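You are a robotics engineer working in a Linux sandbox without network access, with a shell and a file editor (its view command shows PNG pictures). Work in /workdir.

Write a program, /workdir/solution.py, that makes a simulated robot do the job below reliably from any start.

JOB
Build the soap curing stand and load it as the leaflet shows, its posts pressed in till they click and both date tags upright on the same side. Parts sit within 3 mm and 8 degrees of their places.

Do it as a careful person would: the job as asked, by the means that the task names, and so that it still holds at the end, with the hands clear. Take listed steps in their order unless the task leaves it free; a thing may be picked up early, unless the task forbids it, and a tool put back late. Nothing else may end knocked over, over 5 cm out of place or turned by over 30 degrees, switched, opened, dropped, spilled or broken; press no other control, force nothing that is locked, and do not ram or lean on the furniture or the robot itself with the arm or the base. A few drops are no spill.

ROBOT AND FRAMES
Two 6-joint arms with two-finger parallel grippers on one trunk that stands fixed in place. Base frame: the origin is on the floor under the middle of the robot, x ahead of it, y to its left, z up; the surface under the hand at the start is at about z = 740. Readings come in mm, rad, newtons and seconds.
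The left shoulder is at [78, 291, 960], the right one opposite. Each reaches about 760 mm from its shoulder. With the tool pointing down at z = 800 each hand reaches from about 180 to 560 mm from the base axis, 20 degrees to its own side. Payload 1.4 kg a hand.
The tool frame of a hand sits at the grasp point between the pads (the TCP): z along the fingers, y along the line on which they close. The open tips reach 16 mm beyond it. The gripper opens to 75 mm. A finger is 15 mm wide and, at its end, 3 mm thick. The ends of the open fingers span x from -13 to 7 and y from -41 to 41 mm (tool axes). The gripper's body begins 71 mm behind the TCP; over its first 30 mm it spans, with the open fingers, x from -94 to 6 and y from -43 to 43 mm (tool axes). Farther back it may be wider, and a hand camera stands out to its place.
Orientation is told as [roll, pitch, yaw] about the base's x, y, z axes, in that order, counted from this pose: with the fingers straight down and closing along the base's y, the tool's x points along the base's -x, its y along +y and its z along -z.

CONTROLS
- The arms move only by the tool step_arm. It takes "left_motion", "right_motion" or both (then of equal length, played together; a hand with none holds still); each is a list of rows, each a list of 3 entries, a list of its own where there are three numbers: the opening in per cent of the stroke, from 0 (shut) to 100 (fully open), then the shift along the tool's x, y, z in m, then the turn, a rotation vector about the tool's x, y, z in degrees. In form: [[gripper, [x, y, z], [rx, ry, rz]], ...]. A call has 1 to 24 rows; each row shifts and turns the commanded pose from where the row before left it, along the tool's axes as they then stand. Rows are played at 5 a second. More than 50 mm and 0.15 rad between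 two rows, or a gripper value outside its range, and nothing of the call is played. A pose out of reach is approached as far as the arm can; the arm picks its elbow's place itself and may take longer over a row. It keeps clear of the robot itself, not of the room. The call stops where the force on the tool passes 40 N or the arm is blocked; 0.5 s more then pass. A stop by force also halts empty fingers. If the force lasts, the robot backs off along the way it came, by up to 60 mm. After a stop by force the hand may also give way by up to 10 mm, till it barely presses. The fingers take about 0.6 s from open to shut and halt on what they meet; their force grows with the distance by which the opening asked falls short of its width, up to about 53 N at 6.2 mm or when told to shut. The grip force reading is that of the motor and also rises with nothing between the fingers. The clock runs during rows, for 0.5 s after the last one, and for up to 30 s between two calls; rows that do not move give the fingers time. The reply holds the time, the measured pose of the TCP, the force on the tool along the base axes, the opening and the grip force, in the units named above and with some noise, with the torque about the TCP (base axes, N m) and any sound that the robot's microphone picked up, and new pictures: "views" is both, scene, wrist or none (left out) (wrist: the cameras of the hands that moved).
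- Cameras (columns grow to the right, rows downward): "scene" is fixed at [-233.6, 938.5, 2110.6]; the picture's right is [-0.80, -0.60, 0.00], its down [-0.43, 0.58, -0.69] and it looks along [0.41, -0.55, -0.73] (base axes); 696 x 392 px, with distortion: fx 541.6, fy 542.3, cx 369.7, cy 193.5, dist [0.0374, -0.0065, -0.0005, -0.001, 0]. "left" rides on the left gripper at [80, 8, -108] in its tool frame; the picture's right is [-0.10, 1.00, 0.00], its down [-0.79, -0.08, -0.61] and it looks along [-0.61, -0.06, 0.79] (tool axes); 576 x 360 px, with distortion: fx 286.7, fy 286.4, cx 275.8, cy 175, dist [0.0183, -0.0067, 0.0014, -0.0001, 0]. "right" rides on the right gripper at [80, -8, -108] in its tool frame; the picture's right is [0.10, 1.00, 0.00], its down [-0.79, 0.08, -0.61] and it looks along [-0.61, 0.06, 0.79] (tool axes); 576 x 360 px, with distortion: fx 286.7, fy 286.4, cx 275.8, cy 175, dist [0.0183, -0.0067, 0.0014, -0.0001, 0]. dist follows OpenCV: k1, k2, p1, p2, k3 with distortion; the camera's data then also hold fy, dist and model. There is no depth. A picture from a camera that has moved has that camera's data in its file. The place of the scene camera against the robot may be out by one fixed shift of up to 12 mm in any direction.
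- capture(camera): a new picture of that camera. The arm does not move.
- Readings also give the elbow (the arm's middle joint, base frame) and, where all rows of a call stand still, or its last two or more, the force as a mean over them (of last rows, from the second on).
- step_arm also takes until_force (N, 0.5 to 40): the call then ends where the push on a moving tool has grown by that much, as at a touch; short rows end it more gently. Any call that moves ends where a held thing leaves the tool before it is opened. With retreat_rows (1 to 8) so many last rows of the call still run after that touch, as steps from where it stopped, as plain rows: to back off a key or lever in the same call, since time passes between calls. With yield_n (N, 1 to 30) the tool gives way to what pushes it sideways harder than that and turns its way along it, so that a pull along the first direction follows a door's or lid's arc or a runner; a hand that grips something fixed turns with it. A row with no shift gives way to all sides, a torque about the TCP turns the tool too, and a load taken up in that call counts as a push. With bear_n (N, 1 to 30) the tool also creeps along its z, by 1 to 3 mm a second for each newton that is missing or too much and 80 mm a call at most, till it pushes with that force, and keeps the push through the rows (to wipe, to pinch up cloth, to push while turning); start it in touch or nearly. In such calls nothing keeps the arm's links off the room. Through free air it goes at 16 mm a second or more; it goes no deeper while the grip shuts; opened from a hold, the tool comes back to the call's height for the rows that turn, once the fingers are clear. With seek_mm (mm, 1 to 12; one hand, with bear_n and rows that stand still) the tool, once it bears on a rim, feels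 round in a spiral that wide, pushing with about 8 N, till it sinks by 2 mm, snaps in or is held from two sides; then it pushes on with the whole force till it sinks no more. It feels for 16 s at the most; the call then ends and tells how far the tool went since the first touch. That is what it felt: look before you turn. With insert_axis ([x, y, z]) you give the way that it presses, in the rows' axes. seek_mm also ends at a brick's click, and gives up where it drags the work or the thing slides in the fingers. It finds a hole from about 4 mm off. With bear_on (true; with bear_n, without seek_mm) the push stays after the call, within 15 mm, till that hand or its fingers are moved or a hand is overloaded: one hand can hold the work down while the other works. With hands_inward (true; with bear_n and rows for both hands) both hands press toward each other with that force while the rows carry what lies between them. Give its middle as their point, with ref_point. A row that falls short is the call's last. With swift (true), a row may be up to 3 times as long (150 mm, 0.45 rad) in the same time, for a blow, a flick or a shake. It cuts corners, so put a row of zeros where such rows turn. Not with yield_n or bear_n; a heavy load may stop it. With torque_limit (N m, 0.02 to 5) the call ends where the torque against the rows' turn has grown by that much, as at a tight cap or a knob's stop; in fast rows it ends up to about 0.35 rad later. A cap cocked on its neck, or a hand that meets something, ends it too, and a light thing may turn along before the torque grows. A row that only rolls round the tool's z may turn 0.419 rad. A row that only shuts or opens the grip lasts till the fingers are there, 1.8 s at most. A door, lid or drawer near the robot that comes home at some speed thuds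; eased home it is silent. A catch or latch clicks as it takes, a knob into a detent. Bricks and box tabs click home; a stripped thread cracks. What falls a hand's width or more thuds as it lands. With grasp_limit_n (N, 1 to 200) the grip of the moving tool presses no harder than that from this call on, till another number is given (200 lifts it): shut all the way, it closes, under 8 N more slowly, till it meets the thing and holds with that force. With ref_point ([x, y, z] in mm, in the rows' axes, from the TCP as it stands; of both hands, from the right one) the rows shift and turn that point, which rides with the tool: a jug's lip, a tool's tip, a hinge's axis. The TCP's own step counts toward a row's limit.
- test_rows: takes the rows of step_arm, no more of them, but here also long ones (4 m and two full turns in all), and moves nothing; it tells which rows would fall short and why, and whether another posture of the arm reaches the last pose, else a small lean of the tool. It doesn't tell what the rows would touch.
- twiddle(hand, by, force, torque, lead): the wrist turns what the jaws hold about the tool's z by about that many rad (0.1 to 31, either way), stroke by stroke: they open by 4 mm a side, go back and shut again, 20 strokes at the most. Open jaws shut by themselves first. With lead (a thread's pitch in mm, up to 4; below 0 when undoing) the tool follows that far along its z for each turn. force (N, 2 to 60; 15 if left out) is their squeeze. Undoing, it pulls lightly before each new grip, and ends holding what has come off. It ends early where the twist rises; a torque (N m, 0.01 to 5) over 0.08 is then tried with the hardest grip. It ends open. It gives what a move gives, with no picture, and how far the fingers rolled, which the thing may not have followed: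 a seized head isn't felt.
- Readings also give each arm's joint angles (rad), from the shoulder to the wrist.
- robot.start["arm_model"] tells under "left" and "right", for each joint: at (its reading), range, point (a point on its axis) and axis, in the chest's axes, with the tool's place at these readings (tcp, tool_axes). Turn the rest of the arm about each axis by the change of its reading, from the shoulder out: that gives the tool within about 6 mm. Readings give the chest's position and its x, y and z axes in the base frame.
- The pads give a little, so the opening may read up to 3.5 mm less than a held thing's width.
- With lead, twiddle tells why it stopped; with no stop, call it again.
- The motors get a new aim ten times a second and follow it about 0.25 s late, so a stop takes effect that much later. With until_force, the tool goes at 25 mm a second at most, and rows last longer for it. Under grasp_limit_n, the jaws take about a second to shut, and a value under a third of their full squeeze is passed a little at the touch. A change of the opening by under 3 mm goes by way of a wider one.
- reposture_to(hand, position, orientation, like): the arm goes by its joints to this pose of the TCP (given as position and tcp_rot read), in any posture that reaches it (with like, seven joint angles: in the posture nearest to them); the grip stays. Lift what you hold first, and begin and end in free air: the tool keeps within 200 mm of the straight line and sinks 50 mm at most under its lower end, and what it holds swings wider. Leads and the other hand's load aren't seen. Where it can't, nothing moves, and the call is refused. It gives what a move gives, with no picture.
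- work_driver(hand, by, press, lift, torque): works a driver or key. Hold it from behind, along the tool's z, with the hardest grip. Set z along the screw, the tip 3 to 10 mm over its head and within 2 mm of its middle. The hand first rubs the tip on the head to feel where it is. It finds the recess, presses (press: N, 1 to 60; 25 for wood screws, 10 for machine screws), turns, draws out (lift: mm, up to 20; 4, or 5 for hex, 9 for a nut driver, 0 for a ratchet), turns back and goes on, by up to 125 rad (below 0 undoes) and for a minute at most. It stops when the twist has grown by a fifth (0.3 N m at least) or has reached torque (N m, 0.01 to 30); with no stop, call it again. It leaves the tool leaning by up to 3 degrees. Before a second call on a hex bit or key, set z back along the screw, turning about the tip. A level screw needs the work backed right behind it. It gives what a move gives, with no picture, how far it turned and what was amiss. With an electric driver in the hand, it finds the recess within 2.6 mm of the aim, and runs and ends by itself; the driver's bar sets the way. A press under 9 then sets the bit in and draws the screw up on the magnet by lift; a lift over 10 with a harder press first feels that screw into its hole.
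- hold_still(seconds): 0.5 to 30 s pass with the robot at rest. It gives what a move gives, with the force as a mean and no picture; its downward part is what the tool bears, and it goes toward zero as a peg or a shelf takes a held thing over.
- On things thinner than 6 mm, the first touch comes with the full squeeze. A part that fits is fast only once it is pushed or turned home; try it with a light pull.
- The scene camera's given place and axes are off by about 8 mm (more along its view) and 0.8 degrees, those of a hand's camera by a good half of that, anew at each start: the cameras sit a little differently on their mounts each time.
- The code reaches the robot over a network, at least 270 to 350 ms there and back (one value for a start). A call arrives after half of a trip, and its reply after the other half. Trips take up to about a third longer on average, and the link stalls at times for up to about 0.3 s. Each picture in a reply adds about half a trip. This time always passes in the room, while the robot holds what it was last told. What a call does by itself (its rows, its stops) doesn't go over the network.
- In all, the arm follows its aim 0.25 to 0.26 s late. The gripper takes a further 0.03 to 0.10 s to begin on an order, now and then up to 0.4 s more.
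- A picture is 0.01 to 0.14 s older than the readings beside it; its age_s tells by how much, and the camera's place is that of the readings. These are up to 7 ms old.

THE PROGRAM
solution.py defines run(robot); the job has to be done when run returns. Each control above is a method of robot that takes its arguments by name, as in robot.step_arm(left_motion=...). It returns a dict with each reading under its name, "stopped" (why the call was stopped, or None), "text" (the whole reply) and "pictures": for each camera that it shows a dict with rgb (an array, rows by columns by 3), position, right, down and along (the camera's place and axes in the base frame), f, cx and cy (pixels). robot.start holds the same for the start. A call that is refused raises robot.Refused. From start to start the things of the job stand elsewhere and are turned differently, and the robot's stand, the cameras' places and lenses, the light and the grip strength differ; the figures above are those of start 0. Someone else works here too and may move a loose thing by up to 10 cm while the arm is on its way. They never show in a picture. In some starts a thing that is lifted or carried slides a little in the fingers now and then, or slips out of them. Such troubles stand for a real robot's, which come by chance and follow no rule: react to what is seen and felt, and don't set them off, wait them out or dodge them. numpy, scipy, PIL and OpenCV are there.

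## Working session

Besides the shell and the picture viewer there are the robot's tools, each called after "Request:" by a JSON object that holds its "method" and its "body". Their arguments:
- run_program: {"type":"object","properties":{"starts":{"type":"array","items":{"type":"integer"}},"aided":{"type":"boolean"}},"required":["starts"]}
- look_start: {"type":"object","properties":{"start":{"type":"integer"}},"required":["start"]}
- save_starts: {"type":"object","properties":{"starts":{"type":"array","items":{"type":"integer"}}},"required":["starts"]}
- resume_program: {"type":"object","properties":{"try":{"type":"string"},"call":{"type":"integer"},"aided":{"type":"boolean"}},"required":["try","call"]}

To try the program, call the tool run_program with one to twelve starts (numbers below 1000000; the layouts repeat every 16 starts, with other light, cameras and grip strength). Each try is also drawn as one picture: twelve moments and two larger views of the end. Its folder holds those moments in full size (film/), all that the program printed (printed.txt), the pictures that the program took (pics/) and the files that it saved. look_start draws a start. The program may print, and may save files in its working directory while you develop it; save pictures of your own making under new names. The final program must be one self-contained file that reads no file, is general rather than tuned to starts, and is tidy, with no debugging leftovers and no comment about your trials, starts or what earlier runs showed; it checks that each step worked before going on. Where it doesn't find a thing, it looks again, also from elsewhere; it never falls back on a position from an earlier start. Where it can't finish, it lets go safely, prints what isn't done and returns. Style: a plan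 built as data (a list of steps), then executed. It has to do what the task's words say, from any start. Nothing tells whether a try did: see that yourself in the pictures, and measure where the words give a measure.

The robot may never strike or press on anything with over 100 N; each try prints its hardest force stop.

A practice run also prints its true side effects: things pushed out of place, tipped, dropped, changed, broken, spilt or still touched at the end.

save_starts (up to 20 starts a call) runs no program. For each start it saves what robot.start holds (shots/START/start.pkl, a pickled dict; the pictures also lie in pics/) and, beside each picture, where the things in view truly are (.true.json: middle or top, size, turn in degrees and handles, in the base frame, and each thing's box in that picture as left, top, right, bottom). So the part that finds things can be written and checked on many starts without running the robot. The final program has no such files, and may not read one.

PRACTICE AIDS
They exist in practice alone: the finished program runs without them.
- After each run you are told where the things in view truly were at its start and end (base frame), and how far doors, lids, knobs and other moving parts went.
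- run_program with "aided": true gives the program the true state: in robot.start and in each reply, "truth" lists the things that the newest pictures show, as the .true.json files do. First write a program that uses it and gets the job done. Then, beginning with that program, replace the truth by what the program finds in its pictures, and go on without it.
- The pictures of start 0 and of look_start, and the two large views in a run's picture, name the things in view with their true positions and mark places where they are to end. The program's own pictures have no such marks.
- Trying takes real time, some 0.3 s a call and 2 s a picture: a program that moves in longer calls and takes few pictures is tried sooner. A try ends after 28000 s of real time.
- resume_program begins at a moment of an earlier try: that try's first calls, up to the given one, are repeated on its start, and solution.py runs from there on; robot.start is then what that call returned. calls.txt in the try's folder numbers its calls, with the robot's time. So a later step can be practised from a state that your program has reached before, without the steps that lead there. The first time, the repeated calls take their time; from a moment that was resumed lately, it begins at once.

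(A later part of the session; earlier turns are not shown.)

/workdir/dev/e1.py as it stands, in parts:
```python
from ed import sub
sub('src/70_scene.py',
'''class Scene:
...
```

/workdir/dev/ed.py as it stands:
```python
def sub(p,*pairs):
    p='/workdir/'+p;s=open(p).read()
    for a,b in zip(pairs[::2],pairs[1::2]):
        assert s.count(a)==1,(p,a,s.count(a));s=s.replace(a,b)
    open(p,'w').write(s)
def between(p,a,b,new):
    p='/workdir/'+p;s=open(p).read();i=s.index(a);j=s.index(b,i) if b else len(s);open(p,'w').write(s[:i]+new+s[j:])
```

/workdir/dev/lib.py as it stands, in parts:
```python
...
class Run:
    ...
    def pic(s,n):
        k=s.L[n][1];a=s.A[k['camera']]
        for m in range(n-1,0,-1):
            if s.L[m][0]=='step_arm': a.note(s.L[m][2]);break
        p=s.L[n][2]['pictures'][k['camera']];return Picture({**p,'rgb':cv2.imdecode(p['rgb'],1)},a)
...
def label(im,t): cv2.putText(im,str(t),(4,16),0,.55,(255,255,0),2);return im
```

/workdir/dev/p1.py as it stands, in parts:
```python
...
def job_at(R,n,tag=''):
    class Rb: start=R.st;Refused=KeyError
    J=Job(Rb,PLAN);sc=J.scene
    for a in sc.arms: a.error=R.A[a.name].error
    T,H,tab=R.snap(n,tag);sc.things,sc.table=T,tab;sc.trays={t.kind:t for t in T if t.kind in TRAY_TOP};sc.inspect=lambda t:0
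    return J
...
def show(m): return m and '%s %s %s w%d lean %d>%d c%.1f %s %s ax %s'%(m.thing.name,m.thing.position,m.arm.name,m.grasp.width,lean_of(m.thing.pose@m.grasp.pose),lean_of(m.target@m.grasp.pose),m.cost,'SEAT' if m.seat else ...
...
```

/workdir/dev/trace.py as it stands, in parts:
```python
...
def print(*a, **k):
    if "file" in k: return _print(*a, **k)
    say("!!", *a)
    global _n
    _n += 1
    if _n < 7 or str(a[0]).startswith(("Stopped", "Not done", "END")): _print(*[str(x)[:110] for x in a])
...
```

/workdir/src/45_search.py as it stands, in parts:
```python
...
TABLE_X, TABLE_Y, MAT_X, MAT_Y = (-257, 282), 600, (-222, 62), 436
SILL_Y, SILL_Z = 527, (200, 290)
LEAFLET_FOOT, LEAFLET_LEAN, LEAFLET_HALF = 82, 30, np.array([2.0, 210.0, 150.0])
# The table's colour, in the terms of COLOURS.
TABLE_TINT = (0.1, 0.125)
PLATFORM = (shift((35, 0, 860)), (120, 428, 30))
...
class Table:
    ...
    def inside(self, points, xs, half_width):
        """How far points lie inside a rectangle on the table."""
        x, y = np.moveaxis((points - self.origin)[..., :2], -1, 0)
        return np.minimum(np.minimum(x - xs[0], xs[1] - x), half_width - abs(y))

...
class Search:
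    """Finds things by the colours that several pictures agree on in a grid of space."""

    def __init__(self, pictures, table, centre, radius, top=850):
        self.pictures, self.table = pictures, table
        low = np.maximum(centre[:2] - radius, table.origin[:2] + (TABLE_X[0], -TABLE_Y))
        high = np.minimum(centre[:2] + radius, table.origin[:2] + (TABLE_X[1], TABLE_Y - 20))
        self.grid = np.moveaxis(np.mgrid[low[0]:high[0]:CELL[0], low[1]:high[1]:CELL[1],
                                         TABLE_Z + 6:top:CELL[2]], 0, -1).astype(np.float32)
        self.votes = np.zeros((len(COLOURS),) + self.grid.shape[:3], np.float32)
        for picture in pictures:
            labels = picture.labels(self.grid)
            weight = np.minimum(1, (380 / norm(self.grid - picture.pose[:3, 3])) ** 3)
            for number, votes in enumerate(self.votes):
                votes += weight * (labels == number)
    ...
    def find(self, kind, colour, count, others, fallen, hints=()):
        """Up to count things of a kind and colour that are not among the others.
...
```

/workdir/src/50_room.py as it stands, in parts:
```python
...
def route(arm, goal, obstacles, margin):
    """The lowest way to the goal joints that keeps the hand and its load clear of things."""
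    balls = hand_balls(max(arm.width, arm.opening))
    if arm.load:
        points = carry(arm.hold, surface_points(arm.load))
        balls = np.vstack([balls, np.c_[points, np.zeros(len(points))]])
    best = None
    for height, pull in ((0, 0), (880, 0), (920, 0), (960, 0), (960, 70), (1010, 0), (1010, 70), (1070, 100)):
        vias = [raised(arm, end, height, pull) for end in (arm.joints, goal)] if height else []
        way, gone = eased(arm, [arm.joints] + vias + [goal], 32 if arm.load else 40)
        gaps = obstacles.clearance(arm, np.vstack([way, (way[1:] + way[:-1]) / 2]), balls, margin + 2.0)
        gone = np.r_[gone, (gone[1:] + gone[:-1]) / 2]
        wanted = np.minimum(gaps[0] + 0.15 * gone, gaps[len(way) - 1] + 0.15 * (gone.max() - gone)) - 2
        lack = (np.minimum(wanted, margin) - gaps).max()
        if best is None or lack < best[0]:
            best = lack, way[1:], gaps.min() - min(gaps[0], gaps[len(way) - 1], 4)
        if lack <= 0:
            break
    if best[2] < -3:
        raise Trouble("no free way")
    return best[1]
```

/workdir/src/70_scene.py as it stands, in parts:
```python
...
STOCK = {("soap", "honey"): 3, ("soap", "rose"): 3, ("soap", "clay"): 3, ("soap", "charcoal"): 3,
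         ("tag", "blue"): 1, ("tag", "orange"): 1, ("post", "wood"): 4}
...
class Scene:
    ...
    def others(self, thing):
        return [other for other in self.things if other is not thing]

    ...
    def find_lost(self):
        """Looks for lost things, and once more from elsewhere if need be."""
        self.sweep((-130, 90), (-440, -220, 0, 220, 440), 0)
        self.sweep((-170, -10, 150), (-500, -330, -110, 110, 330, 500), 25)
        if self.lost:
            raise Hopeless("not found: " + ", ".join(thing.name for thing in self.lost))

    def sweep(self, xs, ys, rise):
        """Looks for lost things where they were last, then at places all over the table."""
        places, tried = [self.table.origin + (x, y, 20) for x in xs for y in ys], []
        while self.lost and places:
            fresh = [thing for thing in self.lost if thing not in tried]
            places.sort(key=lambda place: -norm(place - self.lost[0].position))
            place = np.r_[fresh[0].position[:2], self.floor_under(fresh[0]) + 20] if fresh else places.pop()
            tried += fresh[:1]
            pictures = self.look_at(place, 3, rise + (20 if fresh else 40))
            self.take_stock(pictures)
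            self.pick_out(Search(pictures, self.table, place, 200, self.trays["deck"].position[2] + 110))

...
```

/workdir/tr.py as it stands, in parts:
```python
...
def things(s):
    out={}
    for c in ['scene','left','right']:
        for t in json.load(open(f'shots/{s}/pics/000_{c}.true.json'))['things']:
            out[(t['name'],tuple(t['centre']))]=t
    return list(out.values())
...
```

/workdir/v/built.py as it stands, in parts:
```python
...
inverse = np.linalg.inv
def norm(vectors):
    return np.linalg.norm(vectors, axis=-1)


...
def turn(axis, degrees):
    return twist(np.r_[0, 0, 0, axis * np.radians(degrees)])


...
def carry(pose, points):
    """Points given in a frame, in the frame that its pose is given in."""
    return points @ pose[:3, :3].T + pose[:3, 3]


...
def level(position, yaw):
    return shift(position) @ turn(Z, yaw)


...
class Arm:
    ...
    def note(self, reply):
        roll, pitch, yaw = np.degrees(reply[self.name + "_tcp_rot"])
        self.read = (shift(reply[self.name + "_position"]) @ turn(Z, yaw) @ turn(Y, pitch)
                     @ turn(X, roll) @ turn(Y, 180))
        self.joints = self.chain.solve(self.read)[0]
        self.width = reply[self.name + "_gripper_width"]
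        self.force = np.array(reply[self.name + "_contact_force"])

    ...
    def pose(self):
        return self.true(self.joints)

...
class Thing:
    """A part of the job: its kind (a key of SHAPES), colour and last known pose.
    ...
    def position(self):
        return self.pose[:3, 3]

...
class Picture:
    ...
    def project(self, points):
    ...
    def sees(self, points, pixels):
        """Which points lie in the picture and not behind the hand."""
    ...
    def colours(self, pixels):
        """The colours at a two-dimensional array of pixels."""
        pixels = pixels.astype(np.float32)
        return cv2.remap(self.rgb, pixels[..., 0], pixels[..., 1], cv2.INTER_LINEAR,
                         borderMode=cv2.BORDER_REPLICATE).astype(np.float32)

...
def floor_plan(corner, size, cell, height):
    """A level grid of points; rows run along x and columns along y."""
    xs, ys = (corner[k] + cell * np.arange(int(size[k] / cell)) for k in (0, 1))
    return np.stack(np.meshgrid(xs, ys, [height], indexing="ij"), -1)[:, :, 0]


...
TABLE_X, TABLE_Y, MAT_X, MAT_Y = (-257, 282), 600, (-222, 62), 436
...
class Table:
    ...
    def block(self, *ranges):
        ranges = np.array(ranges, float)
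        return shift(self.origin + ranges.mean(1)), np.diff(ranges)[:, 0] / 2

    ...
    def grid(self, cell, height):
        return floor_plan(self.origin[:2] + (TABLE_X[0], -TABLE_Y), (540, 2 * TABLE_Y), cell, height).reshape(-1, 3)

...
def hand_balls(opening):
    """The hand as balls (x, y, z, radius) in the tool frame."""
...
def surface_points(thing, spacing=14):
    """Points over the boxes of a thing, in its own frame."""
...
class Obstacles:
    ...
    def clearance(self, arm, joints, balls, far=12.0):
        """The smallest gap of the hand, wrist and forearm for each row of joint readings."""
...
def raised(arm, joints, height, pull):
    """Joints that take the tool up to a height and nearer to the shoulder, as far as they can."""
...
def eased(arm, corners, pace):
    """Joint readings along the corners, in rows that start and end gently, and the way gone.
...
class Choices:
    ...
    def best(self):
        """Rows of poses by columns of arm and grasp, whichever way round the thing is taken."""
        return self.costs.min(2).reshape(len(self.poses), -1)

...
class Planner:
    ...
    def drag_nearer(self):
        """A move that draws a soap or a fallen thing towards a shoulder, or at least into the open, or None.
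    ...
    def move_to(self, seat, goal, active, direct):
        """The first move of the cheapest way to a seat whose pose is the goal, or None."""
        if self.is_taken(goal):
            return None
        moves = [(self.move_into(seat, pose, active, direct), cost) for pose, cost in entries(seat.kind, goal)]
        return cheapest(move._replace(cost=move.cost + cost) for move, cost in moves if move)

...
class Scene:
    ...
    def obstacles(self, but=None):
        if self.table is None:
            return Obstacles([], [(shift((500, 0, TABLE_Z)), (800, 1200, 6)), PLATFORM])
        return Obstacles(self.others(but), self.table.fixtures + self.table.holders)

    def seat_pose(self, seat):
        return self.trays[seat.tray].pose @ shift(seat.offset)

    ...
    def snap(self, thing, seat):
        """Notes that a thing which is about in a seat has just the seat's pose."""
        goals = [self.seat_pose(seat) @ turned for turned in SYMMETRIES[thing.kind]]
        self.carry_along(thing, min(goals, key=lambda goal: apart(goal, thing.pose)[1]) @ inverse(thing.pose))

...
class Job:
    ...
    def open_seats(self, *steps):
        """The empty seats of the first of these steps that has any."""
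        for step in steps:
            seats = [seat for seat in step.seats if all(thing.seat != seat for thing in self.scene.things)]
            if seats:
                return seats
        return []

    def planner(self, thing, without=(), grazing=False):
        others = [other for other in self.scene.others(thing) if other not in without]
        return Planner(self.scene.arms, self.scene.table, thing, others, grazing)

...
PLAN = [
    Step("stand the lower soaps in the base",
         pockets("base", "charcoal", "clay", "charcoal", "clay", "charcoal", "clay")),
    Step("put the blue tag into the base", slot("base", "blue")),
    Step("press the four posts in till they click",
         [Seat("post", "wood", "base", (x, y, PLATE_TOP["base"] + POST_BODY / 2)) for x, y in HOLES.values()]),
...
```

View /workdir/runs/034_start147/film.png

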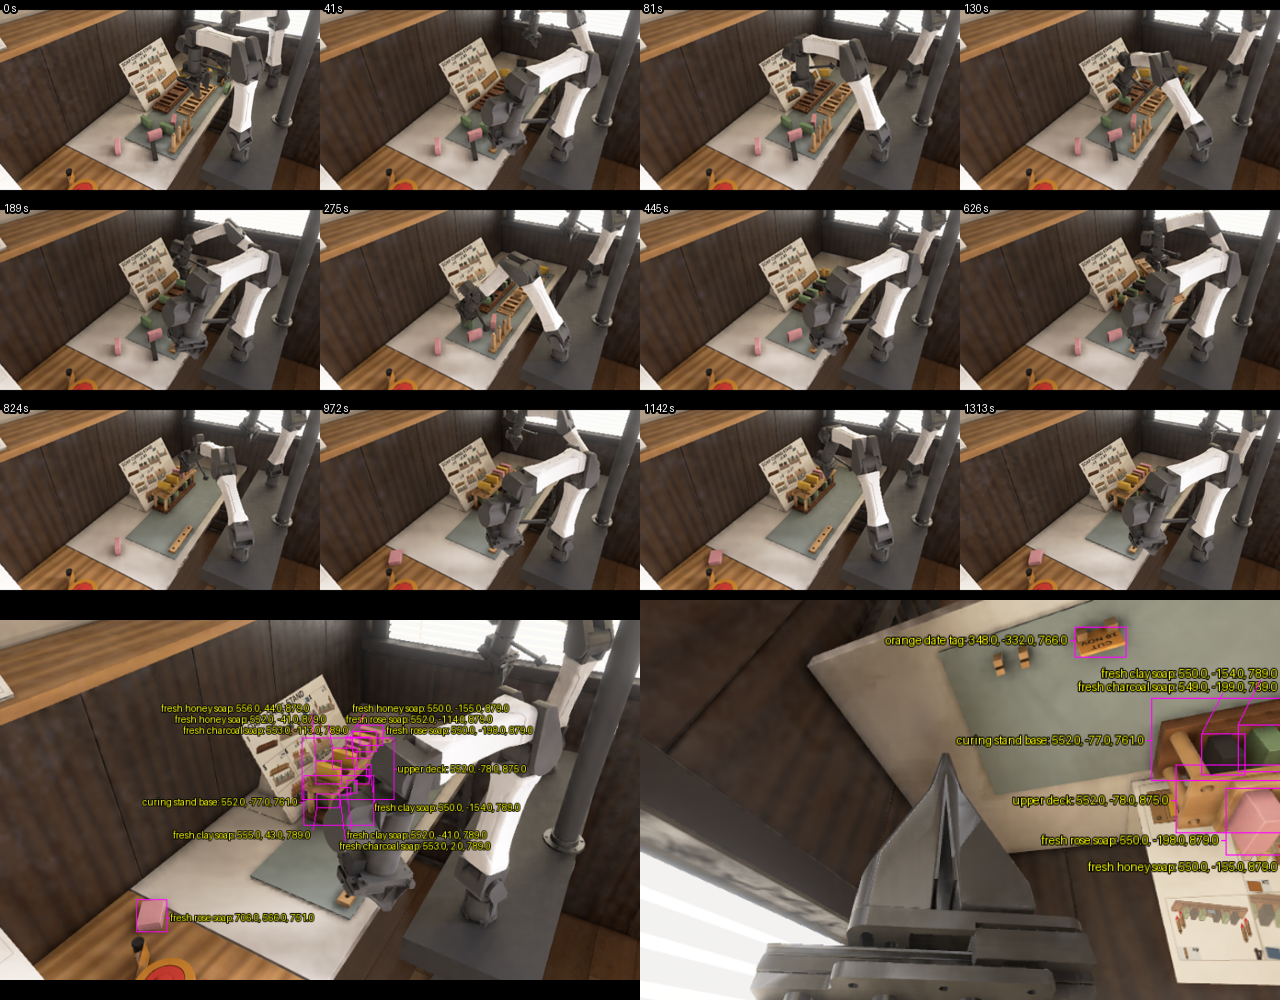

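```bash
cd /workdir && sed -n 582,596p runs/034_start147/log.txt | cut -c1-220; grep -h -B1 -A1 "slipped out" runs/0[23]*/log.txt | grep MISLAY | awk '{print}' | cut -c1-80 | tail -60; cat src/20_arm.py | sed -n 95,206p
```

```text
MOVE rose soap [575.8 434.6 764.9] left w22 lean 29>29 askew 0 cost 2.9 SEAT [552.9   0.7 879. ]
   #378 t837/804/95 l n24  [574.  146.  982.7] F [ 5.6 -2.   2.3] w 44.4 0.0  
   #379 t843/807/95 l n24  [519.3 444.  972.2] F [-3.1 -2.6 -1.7] w 44.4 0.0  
   #380 t846/808/95 l n8  [548.9 456.3 846.8] F [-4.2 -2.1  0.3] w 44.4 0.1  
   #381 picture left
  confirm rose soap [-1.7  0.9 -0.4 -0.1  0.4 -0. ] share 0.67 n73
   #382 t850/811/95 l n13 until=18 [566.  444.1 788.9] F [-0.8  0.5  1.2] w 44.4 0.1  
   #383 t852/812/95 l n1 grasp=40 [565.9 444.1 786.9] F [-4.4 -0.9  0. ] w 21.1 36.2  
   #384 t853/813/95 l n4  [564.7 443.8 808.9] F [ 0.7  0.4 -2.2] w 21.1 36.1  
   #385 t858/817/95 l n24  [ 507.6  416.8 1076.1] F [-2.5 -2.1 -2.7] w 0.0 41.1 stopped in row 19 (left hand): the held thing left the tool; the commanded pose is now the measured one thud, thud
   #386 t859/817/95 l n1  [ 507.6  417.  1076.2] F [-1.4 -1.2 -0.7] w 0.0 41.3  
!! Trying again: the rose soap slipped out of the fingers
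  MISLAY rose soap [ 520.9  411.  1053.9]
   #387 t863/819/95 l n12  [432.1 409.9 941. ] F [3.5 1.8 0.6] w 0.0 40.6  
   #388 picture left
  MISLAY charcoal soap [ 538.4 -261.2  802.5]
  MISLAY charcoal soap [ 496.6 -287.8  880.2]
  MISLAY blue tag [ 427.  -325.2  904. ]
  MISLAY honey soap [ 564.4 -472.6  904.6]
  MISLAY clay soap [603.6 248.9 871.3]
  MISLAY rose soap [488.6 449.8 956.6]
  MISLAY orange tag [523.8 -46.7 940.1]
  MISLAY charcoal soap [687.3 232.1 903. ]
  MISLAY deck [448.6 -21.9 898.4]
  MISLAY blue tag [ 397.1 -371.9  870.5]
  MISLAY blue tag [ 342.5 -426.8  865.7]
  MISLAY post [331.9 -17.2 947.7]
  MISLAY post [373.6  99.  911. ]
  MISLAY post [471.2 125.2 854.9]
  MISLAY post [372.4 161.5 885.6]
  MISLAY orange tag [ 324.1 -355.8  951.2]
  MISLAY blue tag [ 530.5 -333.1  865.6]
  MISLAY post [417.   62.  933.6]
  MISLAY post [432.2 166.4 936. ]
  MISLAY post [455.   84.6 925.2]
  MISLAY post [450.5 -13.7 904.3]
  MISLAY blue tag [ 345.5 -378.6  872.5]
  MISLAY blue tag [ 412.5 -359.2  873. ]
  MISLAY blue tag [ 402.7 -415.8  869.8]
  MISLAY blue tag [ 357.4 -409.7  867.9]
  MISLAY blue tag [ 437.  -306.8  908. ]
  MISLAY blue tag [ 446.3 -319.8  775.7]
  MISLAY blue tag [ 439.4 -321.9  900.3]
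  MISLAY blue tag [ 432.3 -311.6  869.3]
  MISLAY blue tag [ 435.8 -416.9  867.7]
  MISLAY blue tag [ 409.7 -407.9  876.1]
  MISLAY blue tag [ 426.9 -329.8  903.8]
  MISLAY post [ 507.8 -167.6  873.5]
  MISLAY post [ 502.2 -119.8  907.3]
  MISLAY post [448.2  20.5 900.4]
  MISLAY post [465.3  47.6 904.2]
  MISLAY post [524.6 193.9 890.2]
  MISLAY post [336.6 180.4 935.2]
  MISLAY post [477.6  25.4 864.2]
  MISLAY post [612.6 108.6 866.6]
  MISLAY post [490.9  83.6 937.9]
  MISLAY post [480.9  35.4 861.2]
  MISLAY post [422.8 216.9 907.1]
  MISLAY post [455.3  38.4 862.4]
  MISLAY post [405.7 210.  879.1]
  MISLAY post [434.3 201.  873.4]
  MISLAY rose soap [456.2 221.4 797. ]
  MISLAY charcoal soap [672.  103.6 905.7]
  MISLAY rose soap [493.3 135.7 936.7]
  MISLAY charcoal soap [445.2 384.9 866.6]
  MISLAY honey soap [ 514.4 -500.5  939.4]
  MISLAY post [375.9 135.4 880.5]
  MISLAY post [609.7 102.  861. ]
  MISLAY honey soap [ 378.  -327.1  994.4]
  MISLAY charcoal soap [ 485.  -589.6  777.8]
  MISLAY post [359.8 106.1 909. ]
  MISLAY rose soap [625.8 302.3 941. ]
  MISLAY charcoal soap [ 587.2 -304.1  867.8]
  MISLAY rose soap [ 520.9  411.  1053.9]
  MISLAY honey soap [ 551.1 -209.6 1001.3]
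        self.robot, self.name, self.side = robot, name, side
        self.chain = Chain(side)
        self.error = np.zeros(15)
        self.note(robot.start)
        self.mount = inverse(self.read) @ camera_pose(robot.start["pictures"][name])
        self.fingertip, self.white_balance = None, np.ones(3)
        self.opening, self.asked, self.aimed = self.width, self.width, self.joints
        self.load, self.hold, self.span = None, None, 0.0
        self.heard = ""

    def note(self, reply):
        roll, pitch, yaw = np.degrees(reply[self.name + "_tcp_rot"])
        self.read = (shift(reply[self.name + "_position"]) @ turn(Z, yaw) @ turn(Y, pitch)
                     @ turn(X, roll) @ turn(Y, 180))
        self.joints = self.chain.solve(self.read)[0]
        self.width = reply[self.name + "_gripper_width"]
        self.force = np.array(reply[self.name + "_contact_force"])

    def true(self, joints, error=None):
        error = self.error if error is None else error
        return shift(error[6:9]) @ self.chain.forward(joints + error[:6] + sag(joints))

    def true_joints(self, joints):
        return self.chain.solve(self.true(joints))[0]

    @property
    def pose(self):
        return self.true(self.joints)

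    @property
    def aim(self):
        """The pose that the last move was meant to reach."""
        return self.true(self.aimed)

    @property
    def eye(self):
        """The camera's pose in the tool frame."""
        return self.mount @ twist(self.error[9:])

    def solve(self, pose):
        """The joint readings for true poses, and the room left (below 0: out of reach)."""
        joints, stretch = self.chain.solve(shift(-self.error[6:9]) @ pose)
        joints = joints - self.error[:6]
        joints = joints - sag(joints)
        limits = np.minimum(joints - JOINT_LOW, JOINT_HIGH - joints).min(-1)
        elbow = np.maximum(joints[..., 2] - FOREARM_BEND, 0)
        stretch = np.minimum(stretch, (UPPER_ARM + FOREARM) * (1 - np.cos(elbow / 2)))
        return joints, np.minimum(stretch - 4, 150 * (limits - 0.04))

    def send(self, steps, **options):
        """Plays steps of the tool. Returns whether the robot stopped them.

        The fingers take up a new opening only once they are well away from where they were.
        """
        away = np.searchsorted(np.cumsum([norm(step[:3]) for step in steps]), 60) + LAG_ROWS
        openings = np.where(np.arange(len(steps)) < away, self.asked, self.opening).clip(0, STROKE).tolist()
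        rows = [[100 * opening / STROKE, (step[:3] / 1000).tolist(), np.degrees(step[3:]).tolist()]
                for opening, step in zip(openings, steps)]
        for first in range(0, len(rows), 24):
            reply = self.robot.step_arm(**{self.name + "_motion": rows[first:first + 24]}, **options)
            self.note(reply)
            self.heard += str(reply.get("heard") or "")
            if self.load and self.width < self.span / 2:
                thing, self.load, self.aimed = self.load, None, self.joints
                thing.pose = self.pose @ self.hold
                self.grip(0)
                raise Dropped(thing)
            if reply["stopped"]:
                self.aimed = self.joints
                return True
        self.asked = openings[-1]
        return False

    def play(self, way, onward=False, **options):
        """Moves through a list of joint readings. Returns whether the move was stopped.

        A move starts where the arm has got to, which takes out its droop. An onward move
        starts from the last aim instead, so that pushes on something do not pile up.
        """
        poses = [self.chain.forward(self.aimed) if onward else self.read]
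        corners = np.vstack([self.aimed if onward else self.joints, way])
        for joints, give in zip(way, np.diff(self.true_joints(corners) - corners, axis=0)):
            poses += straight(poses[-1], self.chain.forward(joints), 43, abs(give).max() / GIVE_PACE)
        self.aimed = way[-1]
        return self.send([difference(*pair) for pair in zip(poses, poses[1:])], **options)

    def slide(self, pose, pace=20, onward=False, **options):
        """Moves to a pose in a straight line, by pace mm a row."""
        joints = self.solve(np.array(straight(self.aim if onward else self.pose, pose, pace)))[0]
        return self.play(joints, onward, **options)

    def settle(self, pose, point, tolerance):
        """Moves to a pose till a point of the tool frame is in its place, seen from above.

        Returns False if something keeps the tool from getting down there.
        """
        for _ in range(4):
            self.slide(pose, pace=5)
            astray = carry(self.pose, point) - carry(pose, point)
            if astray[2] > 4 or norm(astray[:2]) < tolerance:
                break
            pose = shift(max(astray[2] - 1, 0) * Z) @ pose
        return astray[2] <= 4

    def look(self):
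        return Picture(self.robot.capture(camera=self.name)["pictures"][self.name], self)

    def grip(self, opening, squeeze=None):
        self.opening = self.asked = opening
        self.send([np.zeros(6)], **({} if squeeze is None else {"grasp_limit_n": squeeze}))
```

```bash
cd /workdir/dev && timeout 200 python - <<'E'
from ld import *
R=Run('034_start147');ims=[]
T,_,tab=R.snap(len(R.L)-1)
for n in (388,390,392,394,396,398,400,402,404,457,459,461,464,466,468):
    p=R.pic(n);c=np.array([706,566,751.]);u=p.project(c)
    if p.sees(c[None],u[None])[0]:
        im=p.rgb.astype(np.uint8).copy()
        for y in (600,650,700,750,800):
            pts=tab.origin+np.linspace((-257,y,0),(282,y,0),30);px=p.project(pts)
            for q in px[p.sees(pts,px)]: cv2.circle(im,tuple(q.round().astype(int).tolist()),1,(0,255,255),-1)
        ims.append(label(im,n))
grid(ims[:9],3)
E
```

```text
(no output)
```

View /workdir/v/a.png

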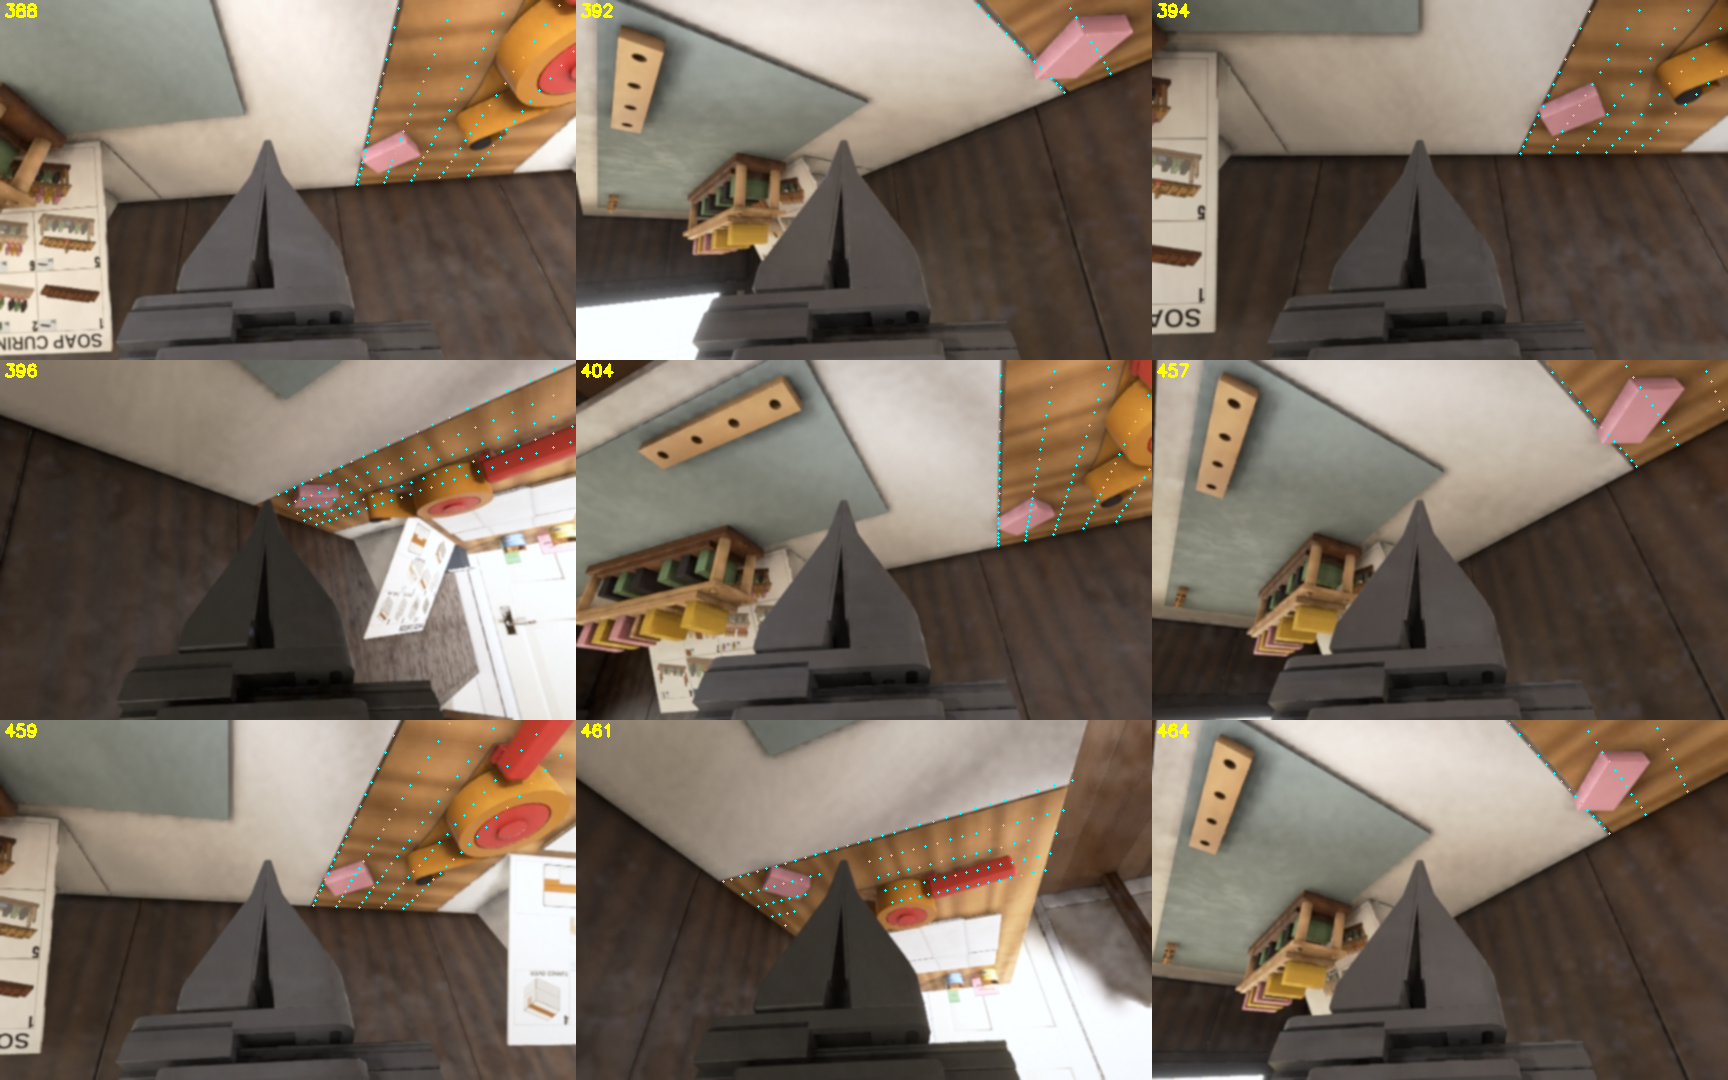

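```bash
cd /workdir/dev && grep -n "TABLE_Y" ../src/*.py | cut -c1-190; cat > t36.py <<'E'
from p1 import *
R=Run('034_start147');J=job_at(R,392,'search');sc=J.scene;tab=sc.table
tab.fixtures[-2]=tab.block(TABLE_X,(TABLE_Y+90,2000),(0,80))
t=Thing('soap','rose',level((706,566,751),-51-90)@turn(X,90));sc.things.append(t)
seat=J.open_seats(*PLAN)[0]
pl=J.planner(t);print(np.isfinite(pl.source.best()).sum(1))
print(show(pl.move_to(seat,sc.seat_pose(seat),sc.arms[1],False)))
old=tab.inside;tab.inside=lambda p,xs,h: old(p,xs,h+100*(h==TABLE_Y))
print(show(pl.drag_nearer()))
# routes with loads
E
timeout 200 python t36.py; cat > t37.py <<'E'
import glob,re,numpy as np
H=[]
for d in sorted(glob.glob('/workdir/runs/03*')):
    held=False;top=0;out=[]
    for l in open(d+'/log.txt'):
        if l.startswith('MOVE'):
            if top: out.append((top,name))
            name=l.split()[1]+' '+l.split()[2];held=False;top=0
        m=re.search(r'\[([^\]]*)\] F .* w ([\d.]+) ([\d.]+)',l)
        if m and 'grasp=' in l: held=True
        if m and held and float(m.group(3))<5: held=False
        if m and held: top=max(top,float(m.group(1).split()[2]))
    H+=out
    hi=[(int(t),n) for t,n in out if t>1030]
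    if hi: print(d[-12:],hi)
h=np.array([t for t,_ in H]);print(len(h),np.histogram(h,[0,860,900,940,980,1030,1200])[0])
E
python t37.py
```

```text
../src/45_search.py:4:TABLE_X, TABLE_Y, MAT_X, MAT_Y = (-257, 282), 600, (-222, 62), 436
../src/45_search.py:36:                                             ((-TABLE_Y, 0, -1), (-MAT_Y, 6, 1), (MAT_Y, 6, -1))], Y, shifts)
../src/45_search.py:46:                         self.block((-900, 600), (-900, -TABLE_Y), (0, 900)),
../src/45_search.py:48:                         self.block(TABLE_X, (TABLE_Y + 30, 2000), (0, 80)),
../src/45_search.py:64:        return floor_plan(self.origin[:2] + (TABLE_X[0], -TABLE_Y), (540, 2 * TABLE_Y), cell, height).reshape(-1, 3)
../src/45_search.py:69:        bare = (self.inside(points, MAT_X, MAT_Y) < -25) & (self.inside(points, TABLE_X, TABLE_Y) > 25)
../src/45_search.py:97:        low = np.maximum(centre[:2] - radius, table.origin[:2] + (TABLE_X[0], -TABLE_Y))
../src/45_search.py:98:        high = np.minimum(centre[:2] + radius, table.origin[:2] + (TABLE_X[1], TABLE_Y - 20))
../src/60_planner.py:225:        free = np.minimum(raised_things.gaps(grid, far=110.0), table.inside(grid, TABLE_X, TABLE_Y) + 10)
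../src/60_planner.py:228:        free[table.inside(grid, TABLE_X, TABLE_Y) < 70] = 0
../src/60_planner.py:279:            if self.obstacles.gaps(swept).min() < 4 or self.table.inside(swept, TABLE_X, TABLE_Y).min() < 10:
[1 1 0 1 0 1 0 0 0]
rose soap [706. 566. 751.] left w50 lean 45>-45 c11.2 STAGE [ 382.89 -131.85  781.  ] ax [ 0.26 -0.97 -0.  ]
rose soap [706. 566. 751.] left w0 lean 51>51 c-25.8 STAGE [650.52 543.16 751.  ] ax [-0.63  0.78  0.  ]
030_start101 [(1068, 'clay soap')]
/030_start94 [(1057, 'honey soap')]
/030_start96 [(1064, 'honey soap')]
/030_start97 [(1040, 'honey soap')]
/030_start99 [(1042, 'honey soap'), (1068, 'rose soap')]
031_start110 [(1061, 'honey soap')]
031_start112 [(1069, 'honey soap')]
031_start113 [(1042, 'honey soap')]
032_start115 [(1048, 'honey soap'), (1070, 'rose soap')]
032_start124 [(1064, 'honey soap')]
032_start126 [(1060, 'honey soap')]
033_start115 [(1051, 'honey soap'), (1071, 'rose soap')]
033_start131 [(1051, 'honey soap'), (1071, 'rose soap')]
034_start129 [(1041, 'honey soap')]
034_start147 [(1050, 'honey soap')]
034_start163 [(1052, 'honey soap'), (1069, 'rose soap')]
891 [280  95 253 129 113  21]
```

```bash
cd /workdir/dev && cat > t38.py <<'E'
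from p1 import *
np.set_printoptions(precision=0)
def routes(arm,goal,obstacles,margin=22):
    balls=hand_balls(max(arm.width,arm.opening));points=carry(arm.hold,surface_points(arm.load));balls=np.vstack([balls,np.c_[points,np.zeros(len(points))]])
    out=[]
    for height,pull in ((0,0),(880,0),(920,0),(960,0),(960,70),(985,30),(1010,0),(1010,70),(1070,100)):
      for low in (0,1):
        if low and height<=920: continue
        vias=[raised(arm,end,h,pull) for end,h in ((arm.joints,880 if low else height),(goal,height))] if height else []
        way,gone=eased(arm,[arm.joints]+vias+[goal],32)
        gaps=obstacles.clearance(arm,np.vstack([way,(way[1:]+way[:-1])/2]),balls,margin+2.0)
        gone=np.r_[gone,(gone[1:]+gone[:-1])/2]
        wanted=np.minimum(gaps[0]+0.15*gone,gaps[len(way)-1]+0.15*(gone.max()-gone))-2
        l=np.minimum(wanted,margin)-gaps;k=l.argmax()
        out.append('%d/%d%s:%.0f(g%.0f@%.0f)'%(height,pull,'L'*low,l[k],gaps[k],gone.max()-gone[k]))
    return out
for d in sys.argv[1:]:
    R=Run(d);txt=open(R.d+'/log.txt').read().split('\n')
    import re
    for i,l in enumerate(txt):
        if 'grasp=' in l:
            n=int(re.search(r'#(\d+)',l).group(1))+1
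            m=n+1
            while m<len(R.L) and R.L[m][0]=='step_arm': m+=1
            if m>=len(R.L): continue
            side='left' if 'left_motion' in R.L[n][1] else 'right'
            zs=[R.L[k][2][side+'_position'][2] for k in range(n,m)]
            if max(zs)<1000: continue
            J=job_at(R,n,'move');sc=J.scene;arm=[a for a in sc.arms if a.name==side][0]
            arm.note(R.L[m-1][2]);goal=arm.joints;arm.note(R.L[n-1][2])
            t=min([t for t in sc.things if t.kind not in('base',)],key=lambda t:norm(t.position-arm.pose[:3,3]))
            arm.load,arm.hold=t,inverse(arm.pose)@t.pose;arm.note(R.L[n][2]);arm.opening=0
            print(d[-8:],n,t.name,t.position,int(max(zs)),' '.join(routes(arm,goal,sc.obstacles(t))))
E
timeout 500 python t38.py 034_start163 032_start124 032_start126 031_start112 034_start129
```

```text
start163 325 honey soap [ 615. -321.  766.] 1052 0/0:41(g-19@246) 880/0:32(g-10@76) 920/0:32(g-10@209) 960/0:5(g17@138) 960/0L:31(g-9@241) 960/70:12(g10@271) 960/70L:33(g-11@259) 985/30:1(g13@591) 985/30L:30(g-8@281) 1010/0:3(g13@610) 1010/0L:27(g-5@298) 1010/70:1(g12@654) 1010/70L:28(g-6@312) 1070/100:1(g12@772) 1070/100L:12(g10@512)
start163 363 rose soap [463. 293. 771.] 1009 0/0:33(g-11@229) 880/0:33(g-11@98) 920/0:33(g-11@247) 960/0:5(g16@53) 960/0L:30(g-8@294) 960/70:2(g20@110) 960/70L:31(g-9@316) 985/30:-2(g23@709) 985/30L:23(g-1@339) 1010/0:-2(g23@730) 1010/0L:11(g11@358) 1010/70:-2(g23@772) 1010/70L:15(g7@378) 1070/100:-2(g23@888) 1070/100L:-2(g23@774)
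start163 382 rose soap [575. 435. 766.] 1069 0/0:33(g-11@57) 880/0:32(g-10@48) 920/0:33(g-11@59) 960/0:26(g-4@78) 960/0L:31(g-9@72) 960/70:19(g3@43) 960/70L:19(g3@96) 985/30:9(g11@31) 985/30L:9(g11@27) 1010/0:9(g11@31) 1010/0L:9(g11@27) 1010/70:9(g11@29) 1010/70L:9(g11@31) 1070/100:7(g13@28) 1070/100L:7(g12@26)
start124 399 honey soap [ 622. -640.  752.] 1064 0/0:74(g-52@442) 880/0:43(g-21@389) 920/0:33(g-11@434) 960/0:33(g-11@576) 960/0L:33(g-11@541) 960/70:31(g-9@614) 960/70L:32(g-10@612) 985/30:33(g-11@508) 985/30L:33(g-11@568) 1010/0:18(g4@544) 1010/0L:33(g-11@549) 1010/70:6(g16@625) 1010/70L:32(g-10@584) 1070/100:6(g16@1192) 1070/100L:31(g-9@636)
start126 353 rose soap [450. 431. 769.] 1011 0/0:31(g-9@112) 880/0:32(g-10@139) 920/0:32(g-10@127) 960/0:23(g-1@92) 960/0L:31(g-9@164) 960/70:24(g-2@88) 960/70L:33(g-11@144) 985/30:-1(g23@90) 985/30L:32(g-10@243) 1010/0:-2(g24@807) 1010/0L:18(g4@293) 1010/70:-2(g24@774) 1010/70L:18(g4@281) 1070/100:-2(g24@881) 1070/100L:-2(g24@773)
start126 394 honey soap [ 365. -493.  752.] 1060 0/0:33(g-11@68) 880/0:33(g-11@87) 920/0:33(g-11@111) 960/0:33(g-11@113) 960/0L:33(g-11@143) 960/70:27(g-5@92) 960/70L:30(g-8@101) 985/30:26(g-4@140) 985/30L:33(g-11@147) 1010/0:9(g13@183) 1010/0L:32(g-10@178) 1010/70:8(g12@41) 1010/70L:21(g1@177) 1070/100:5(g14@38) 1070/100L:4(g15@40)
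start112 319 honey soap [ 516. -306.  771.] 1069 0/0:33(g-11@152) 880/0:33(g-11@216) 920/0:33(g-11@257) 960/0:21(g1@280) 960/0L:33(g-11@288) 960/70:20(g2@285) 960/70L:29(g-7@328) 985/30:2(g20@639) 985/30L:33(g-11@311) 1010/0:1(g21@675) 1010/0L:33(g-11@364) 1010/70:1(g21@719) 1010/70L:29(g-7@345) 1070/100:0(g22@848) 1070/100L:4(g18@421)
start112 353 rose soap [542. 403. 766.] 1000 0/0:32(g-10@63) 880/0:33(g-11@80) 920/0:30(g-8@98) 960/0:18(g4@93) 960/0L:30(g-8@103) 960/70:22(g0@46) 960/70L:31(g-9@134) 985/30:8(g13@32) 985/30L:17(g5@153) 1010/0:4(g15@22) 1010/0L:7(g15@185) 1010/70:10(g10@25) 1010/70L:11(g10@31) 1070/100:7(g13@23) 1070/100L:7(g14@31)
start129 449 rose soap [456. 218. 771.] 1009 0/0:33(g-11@95) 880/0:33(g-11@100) 920/0:32(g-10@110) 960/0:15(g7@238) 960/0L:33(g-11@217) 960/70:13(g7@68) 960/70L:17(g5@145) 985/30:-2(g13@602) 985/30L:28(g-6@207) 1010/0:-2(g13@644) 1010/0L:33(g-11@283) 1010/70:0(g15@36) 1010/70L:4(g18@258) 1070/100:-2(g13@817) 1070/100L:-2(g13@657)
start129 468 honey soap [ 610. -256.  771.] 1041 0/0:45(g-23@255) 880/0:33(g-11@237) 920/0:33(g-11@165) 960/0:33(g-11@227) 960/0L:33(g-11@220) 960/70:30(g-8@240) 960/70L:33(g-11@355) 985/30:16(g6@320) 985/30L:33(g-11@367) 1010/0:5(g17@657) 1010/0L:33(g-11@420) 1010/70:3(g-3@14) 1010/70L:33(g-11@342) 1070/100:4(g-2@19) 1070/100L:12(g10@469)
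```

```bash
cd /workdir/dev && timeout 400 python - <<'E'
from ld import *
ims=[]
for d in ['032_start%d'%s for s in (114,117,118,119,120,121,123,124,125,126,127)]+['031_start112','034_start129','034_start132','034_start138']:
    os.environ['NOWB']='1'
    R=Run(d);T,_,tab=R.snap(60,'survey') if 0 else R.snap([y for y in R.S if y[1]=='survey'][0][0],'survey')
    best=None
    for n in range(1,50):
        if R.L[n][0]=='capture' and R.L[n][1]['camera']=='left':
            p=R.pic(n);pts=tab.origin+np.array([(x,y,0) for x in range(-250,280,40) for y in (620,700,780)])
            s=p.sees(pts,p.project(pts)).sum()
            if best is None or s>best[0]: best=(s,p)
    p=best[1];g=floor_plan(tab.origin[:2]+(-260,500),(545,330),1.5,740.);px=p.project(g)
    im=(p.colours(px)*p.sees(g,px)[...,None]).clip(0,255).astype(np.uint8)
    for y in (600,685): im[::4,int((y-500)/1.5)]=(0,255,255)
    ims.append(label(np.ascontiguousarray(im),d[-3:]))
grid(ims,8)
E
```

```text
(no output)
```

View /workdir/v/a.png

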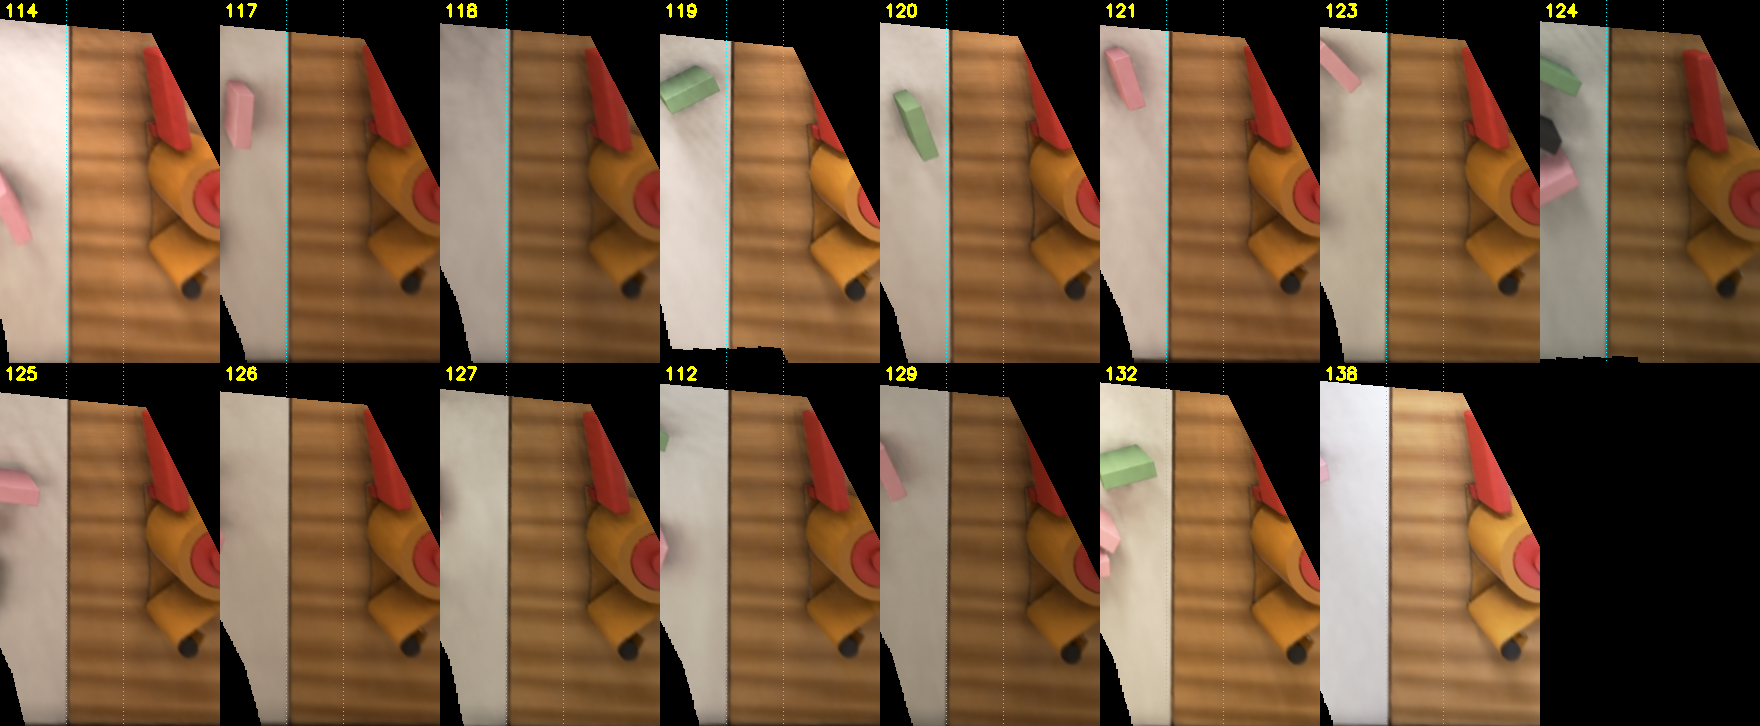

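```bash
cd /workdir/dev && cat > e4.py <<'E'
from ed import sub
sub('src/45_search.py',
'''SILL_Y, SILL_Z = 527, (200, 290)
''','''SILL_Y, SILL_Z = 527, (200, 290)
# So much is free of the counter that adjoins the table on the left.
COUNTER = 100
''',
'self.block(TABLE_X, (TABLE_Y + 30, 2000), (0, 80))','self.block(TABLE_X, (TABLE_Y + COUNTER, 2000), (0, 80))',
'''    """Finds things by the colours that several pictures agree on in a grid of space."""

    def __init__(self, pictures, table, centre, radius, top=850):''',
'''    """Finds things by the colours that several pictures agree on in a grid of space.

    A wide search takes in the counter, whose colour is like that of several things.
    """

    def __init__(self, pictures, table, centre, radius, top=850, wide=False):''',
'(TABLE_X[1], TABLE_Y - 20))','(TABLE_X[1], TABLE_Y + (COUNTER if wide else -20)))')
sub('src/60_planner.py',
'''            if self.obstacles.gaps(swept).min() < 4 or self.table.inside(swept, TABLE_X, TABLE_Y).min() < 10:''',
'''            if self.obstacles.gaps(swept).min() < 4 or self.table.inside(swept, TABLE_X, TABLE_Y + COUNTER).min() < 10:''')
sub('src/70_scene.py',
'''(-440, -220, 0, 220, 440), 0)''','''(-440, -220, 0, 220, 440), wide=False)''',
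'''(-500, -330, -110, 110, 330, 500), 25)''','''(-500, -330, -110, 110, 330, 520), wide=True)''',
'''    def sweep(self, xs, ys, rise):''','''    def sweep(self, xs, ys, wide):''',
'''rise + (20 if fresh else 40))''','''25 * wide + (20 if fresh else 40))''',
'''self.trays["deck"].position[2] + 110))''','''self.trays["deck"].position[2] + 110, wide))''')
sub('src/50_room.py',
'''    """The lowest way to the goal joints that keeps the hand and its load clear of things."""''',
'''    """The lowest way to the goal joints that keeps the hand and its load clear of things.

    A load goes by the highest way only if that is much freer than the others.
    """''',
'''(960, 70), (1010, 0), (1010, 70), (1070, 100)):''','''(960, 70), (985, 30), (1010, 0), (1010, 70), (1070, 100)):''',
'''        lack = (np.minimum(wanted, margin) - gaps).max()
''','''        lack = (np.minimum(wanted, margin) - gaps).max() + 4 * bool(arm.load and height > 1010)
''')
E
python e4.py; cat > t36.py <<'E'
from p1 import *
R=Run('034_start147')
for ns,place in (((457,459,461),(520,411,760)),((464,466,468),(685,448,760)),((394,396,398),(625,448,760)),((400,402,404),(420,448,760))):
    J=job_at(R,ns[-1],'search');sc=J.scene;tab=sc.table;P=[R.pic(n) for n in ns]
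    S=Search(P,tab,np.array(place,float),200,956,True)
    for kind,col in STOCK:
        t0=time.time();f=S.find(kind,col,1,sc.things,True)
        print(ns[0],col,[(t.position.round(),t.pose[2,:3].round(1)) for t in f],'%.0fs'%(time.time()-t0),end='; ')
    print()
E
timeout 560 python t36.py
```

```text
457 honey [] 1s; 457 rose [(array([707., 563., 751.]), array([ 0.,  1., -0.]))] 1s; 457 clay [] 0s; 457 charcoal [] 1s; 457 blue [] 0s; 457 orange [] 1s; 457 wood [] 2s; 
464 honey [] 1s; 464 rose [(array([708., 565., 750.]), array([ 0.,  1., -0.]))] 1s; 464 clay [] 0s; 464 charcoal [] 1s; 464 blue [] 0s; 464 orange [(array([807., 609., 754.]), array([-0.8, -0.1,  0.5]))] 1s; 464 wood [] 2s; 
394 honey [] 1s; 394 rose [(array([707., 566., 749.]), array([ 0.,  1., -0.]))] 1s; 394 clay [] 0s; 394 charcoal [] 1s; 394 blue [] 1s; 394 orange [] 1s; 394 wood [] 2s; 
400 honey [] 1s; 400 rose [] 1s; 400 clay [] 0s; 400 charcoal [] 1s; 400 blue [] 0s; 400 orange [] 1s; 400 wood [] 1s; 
```

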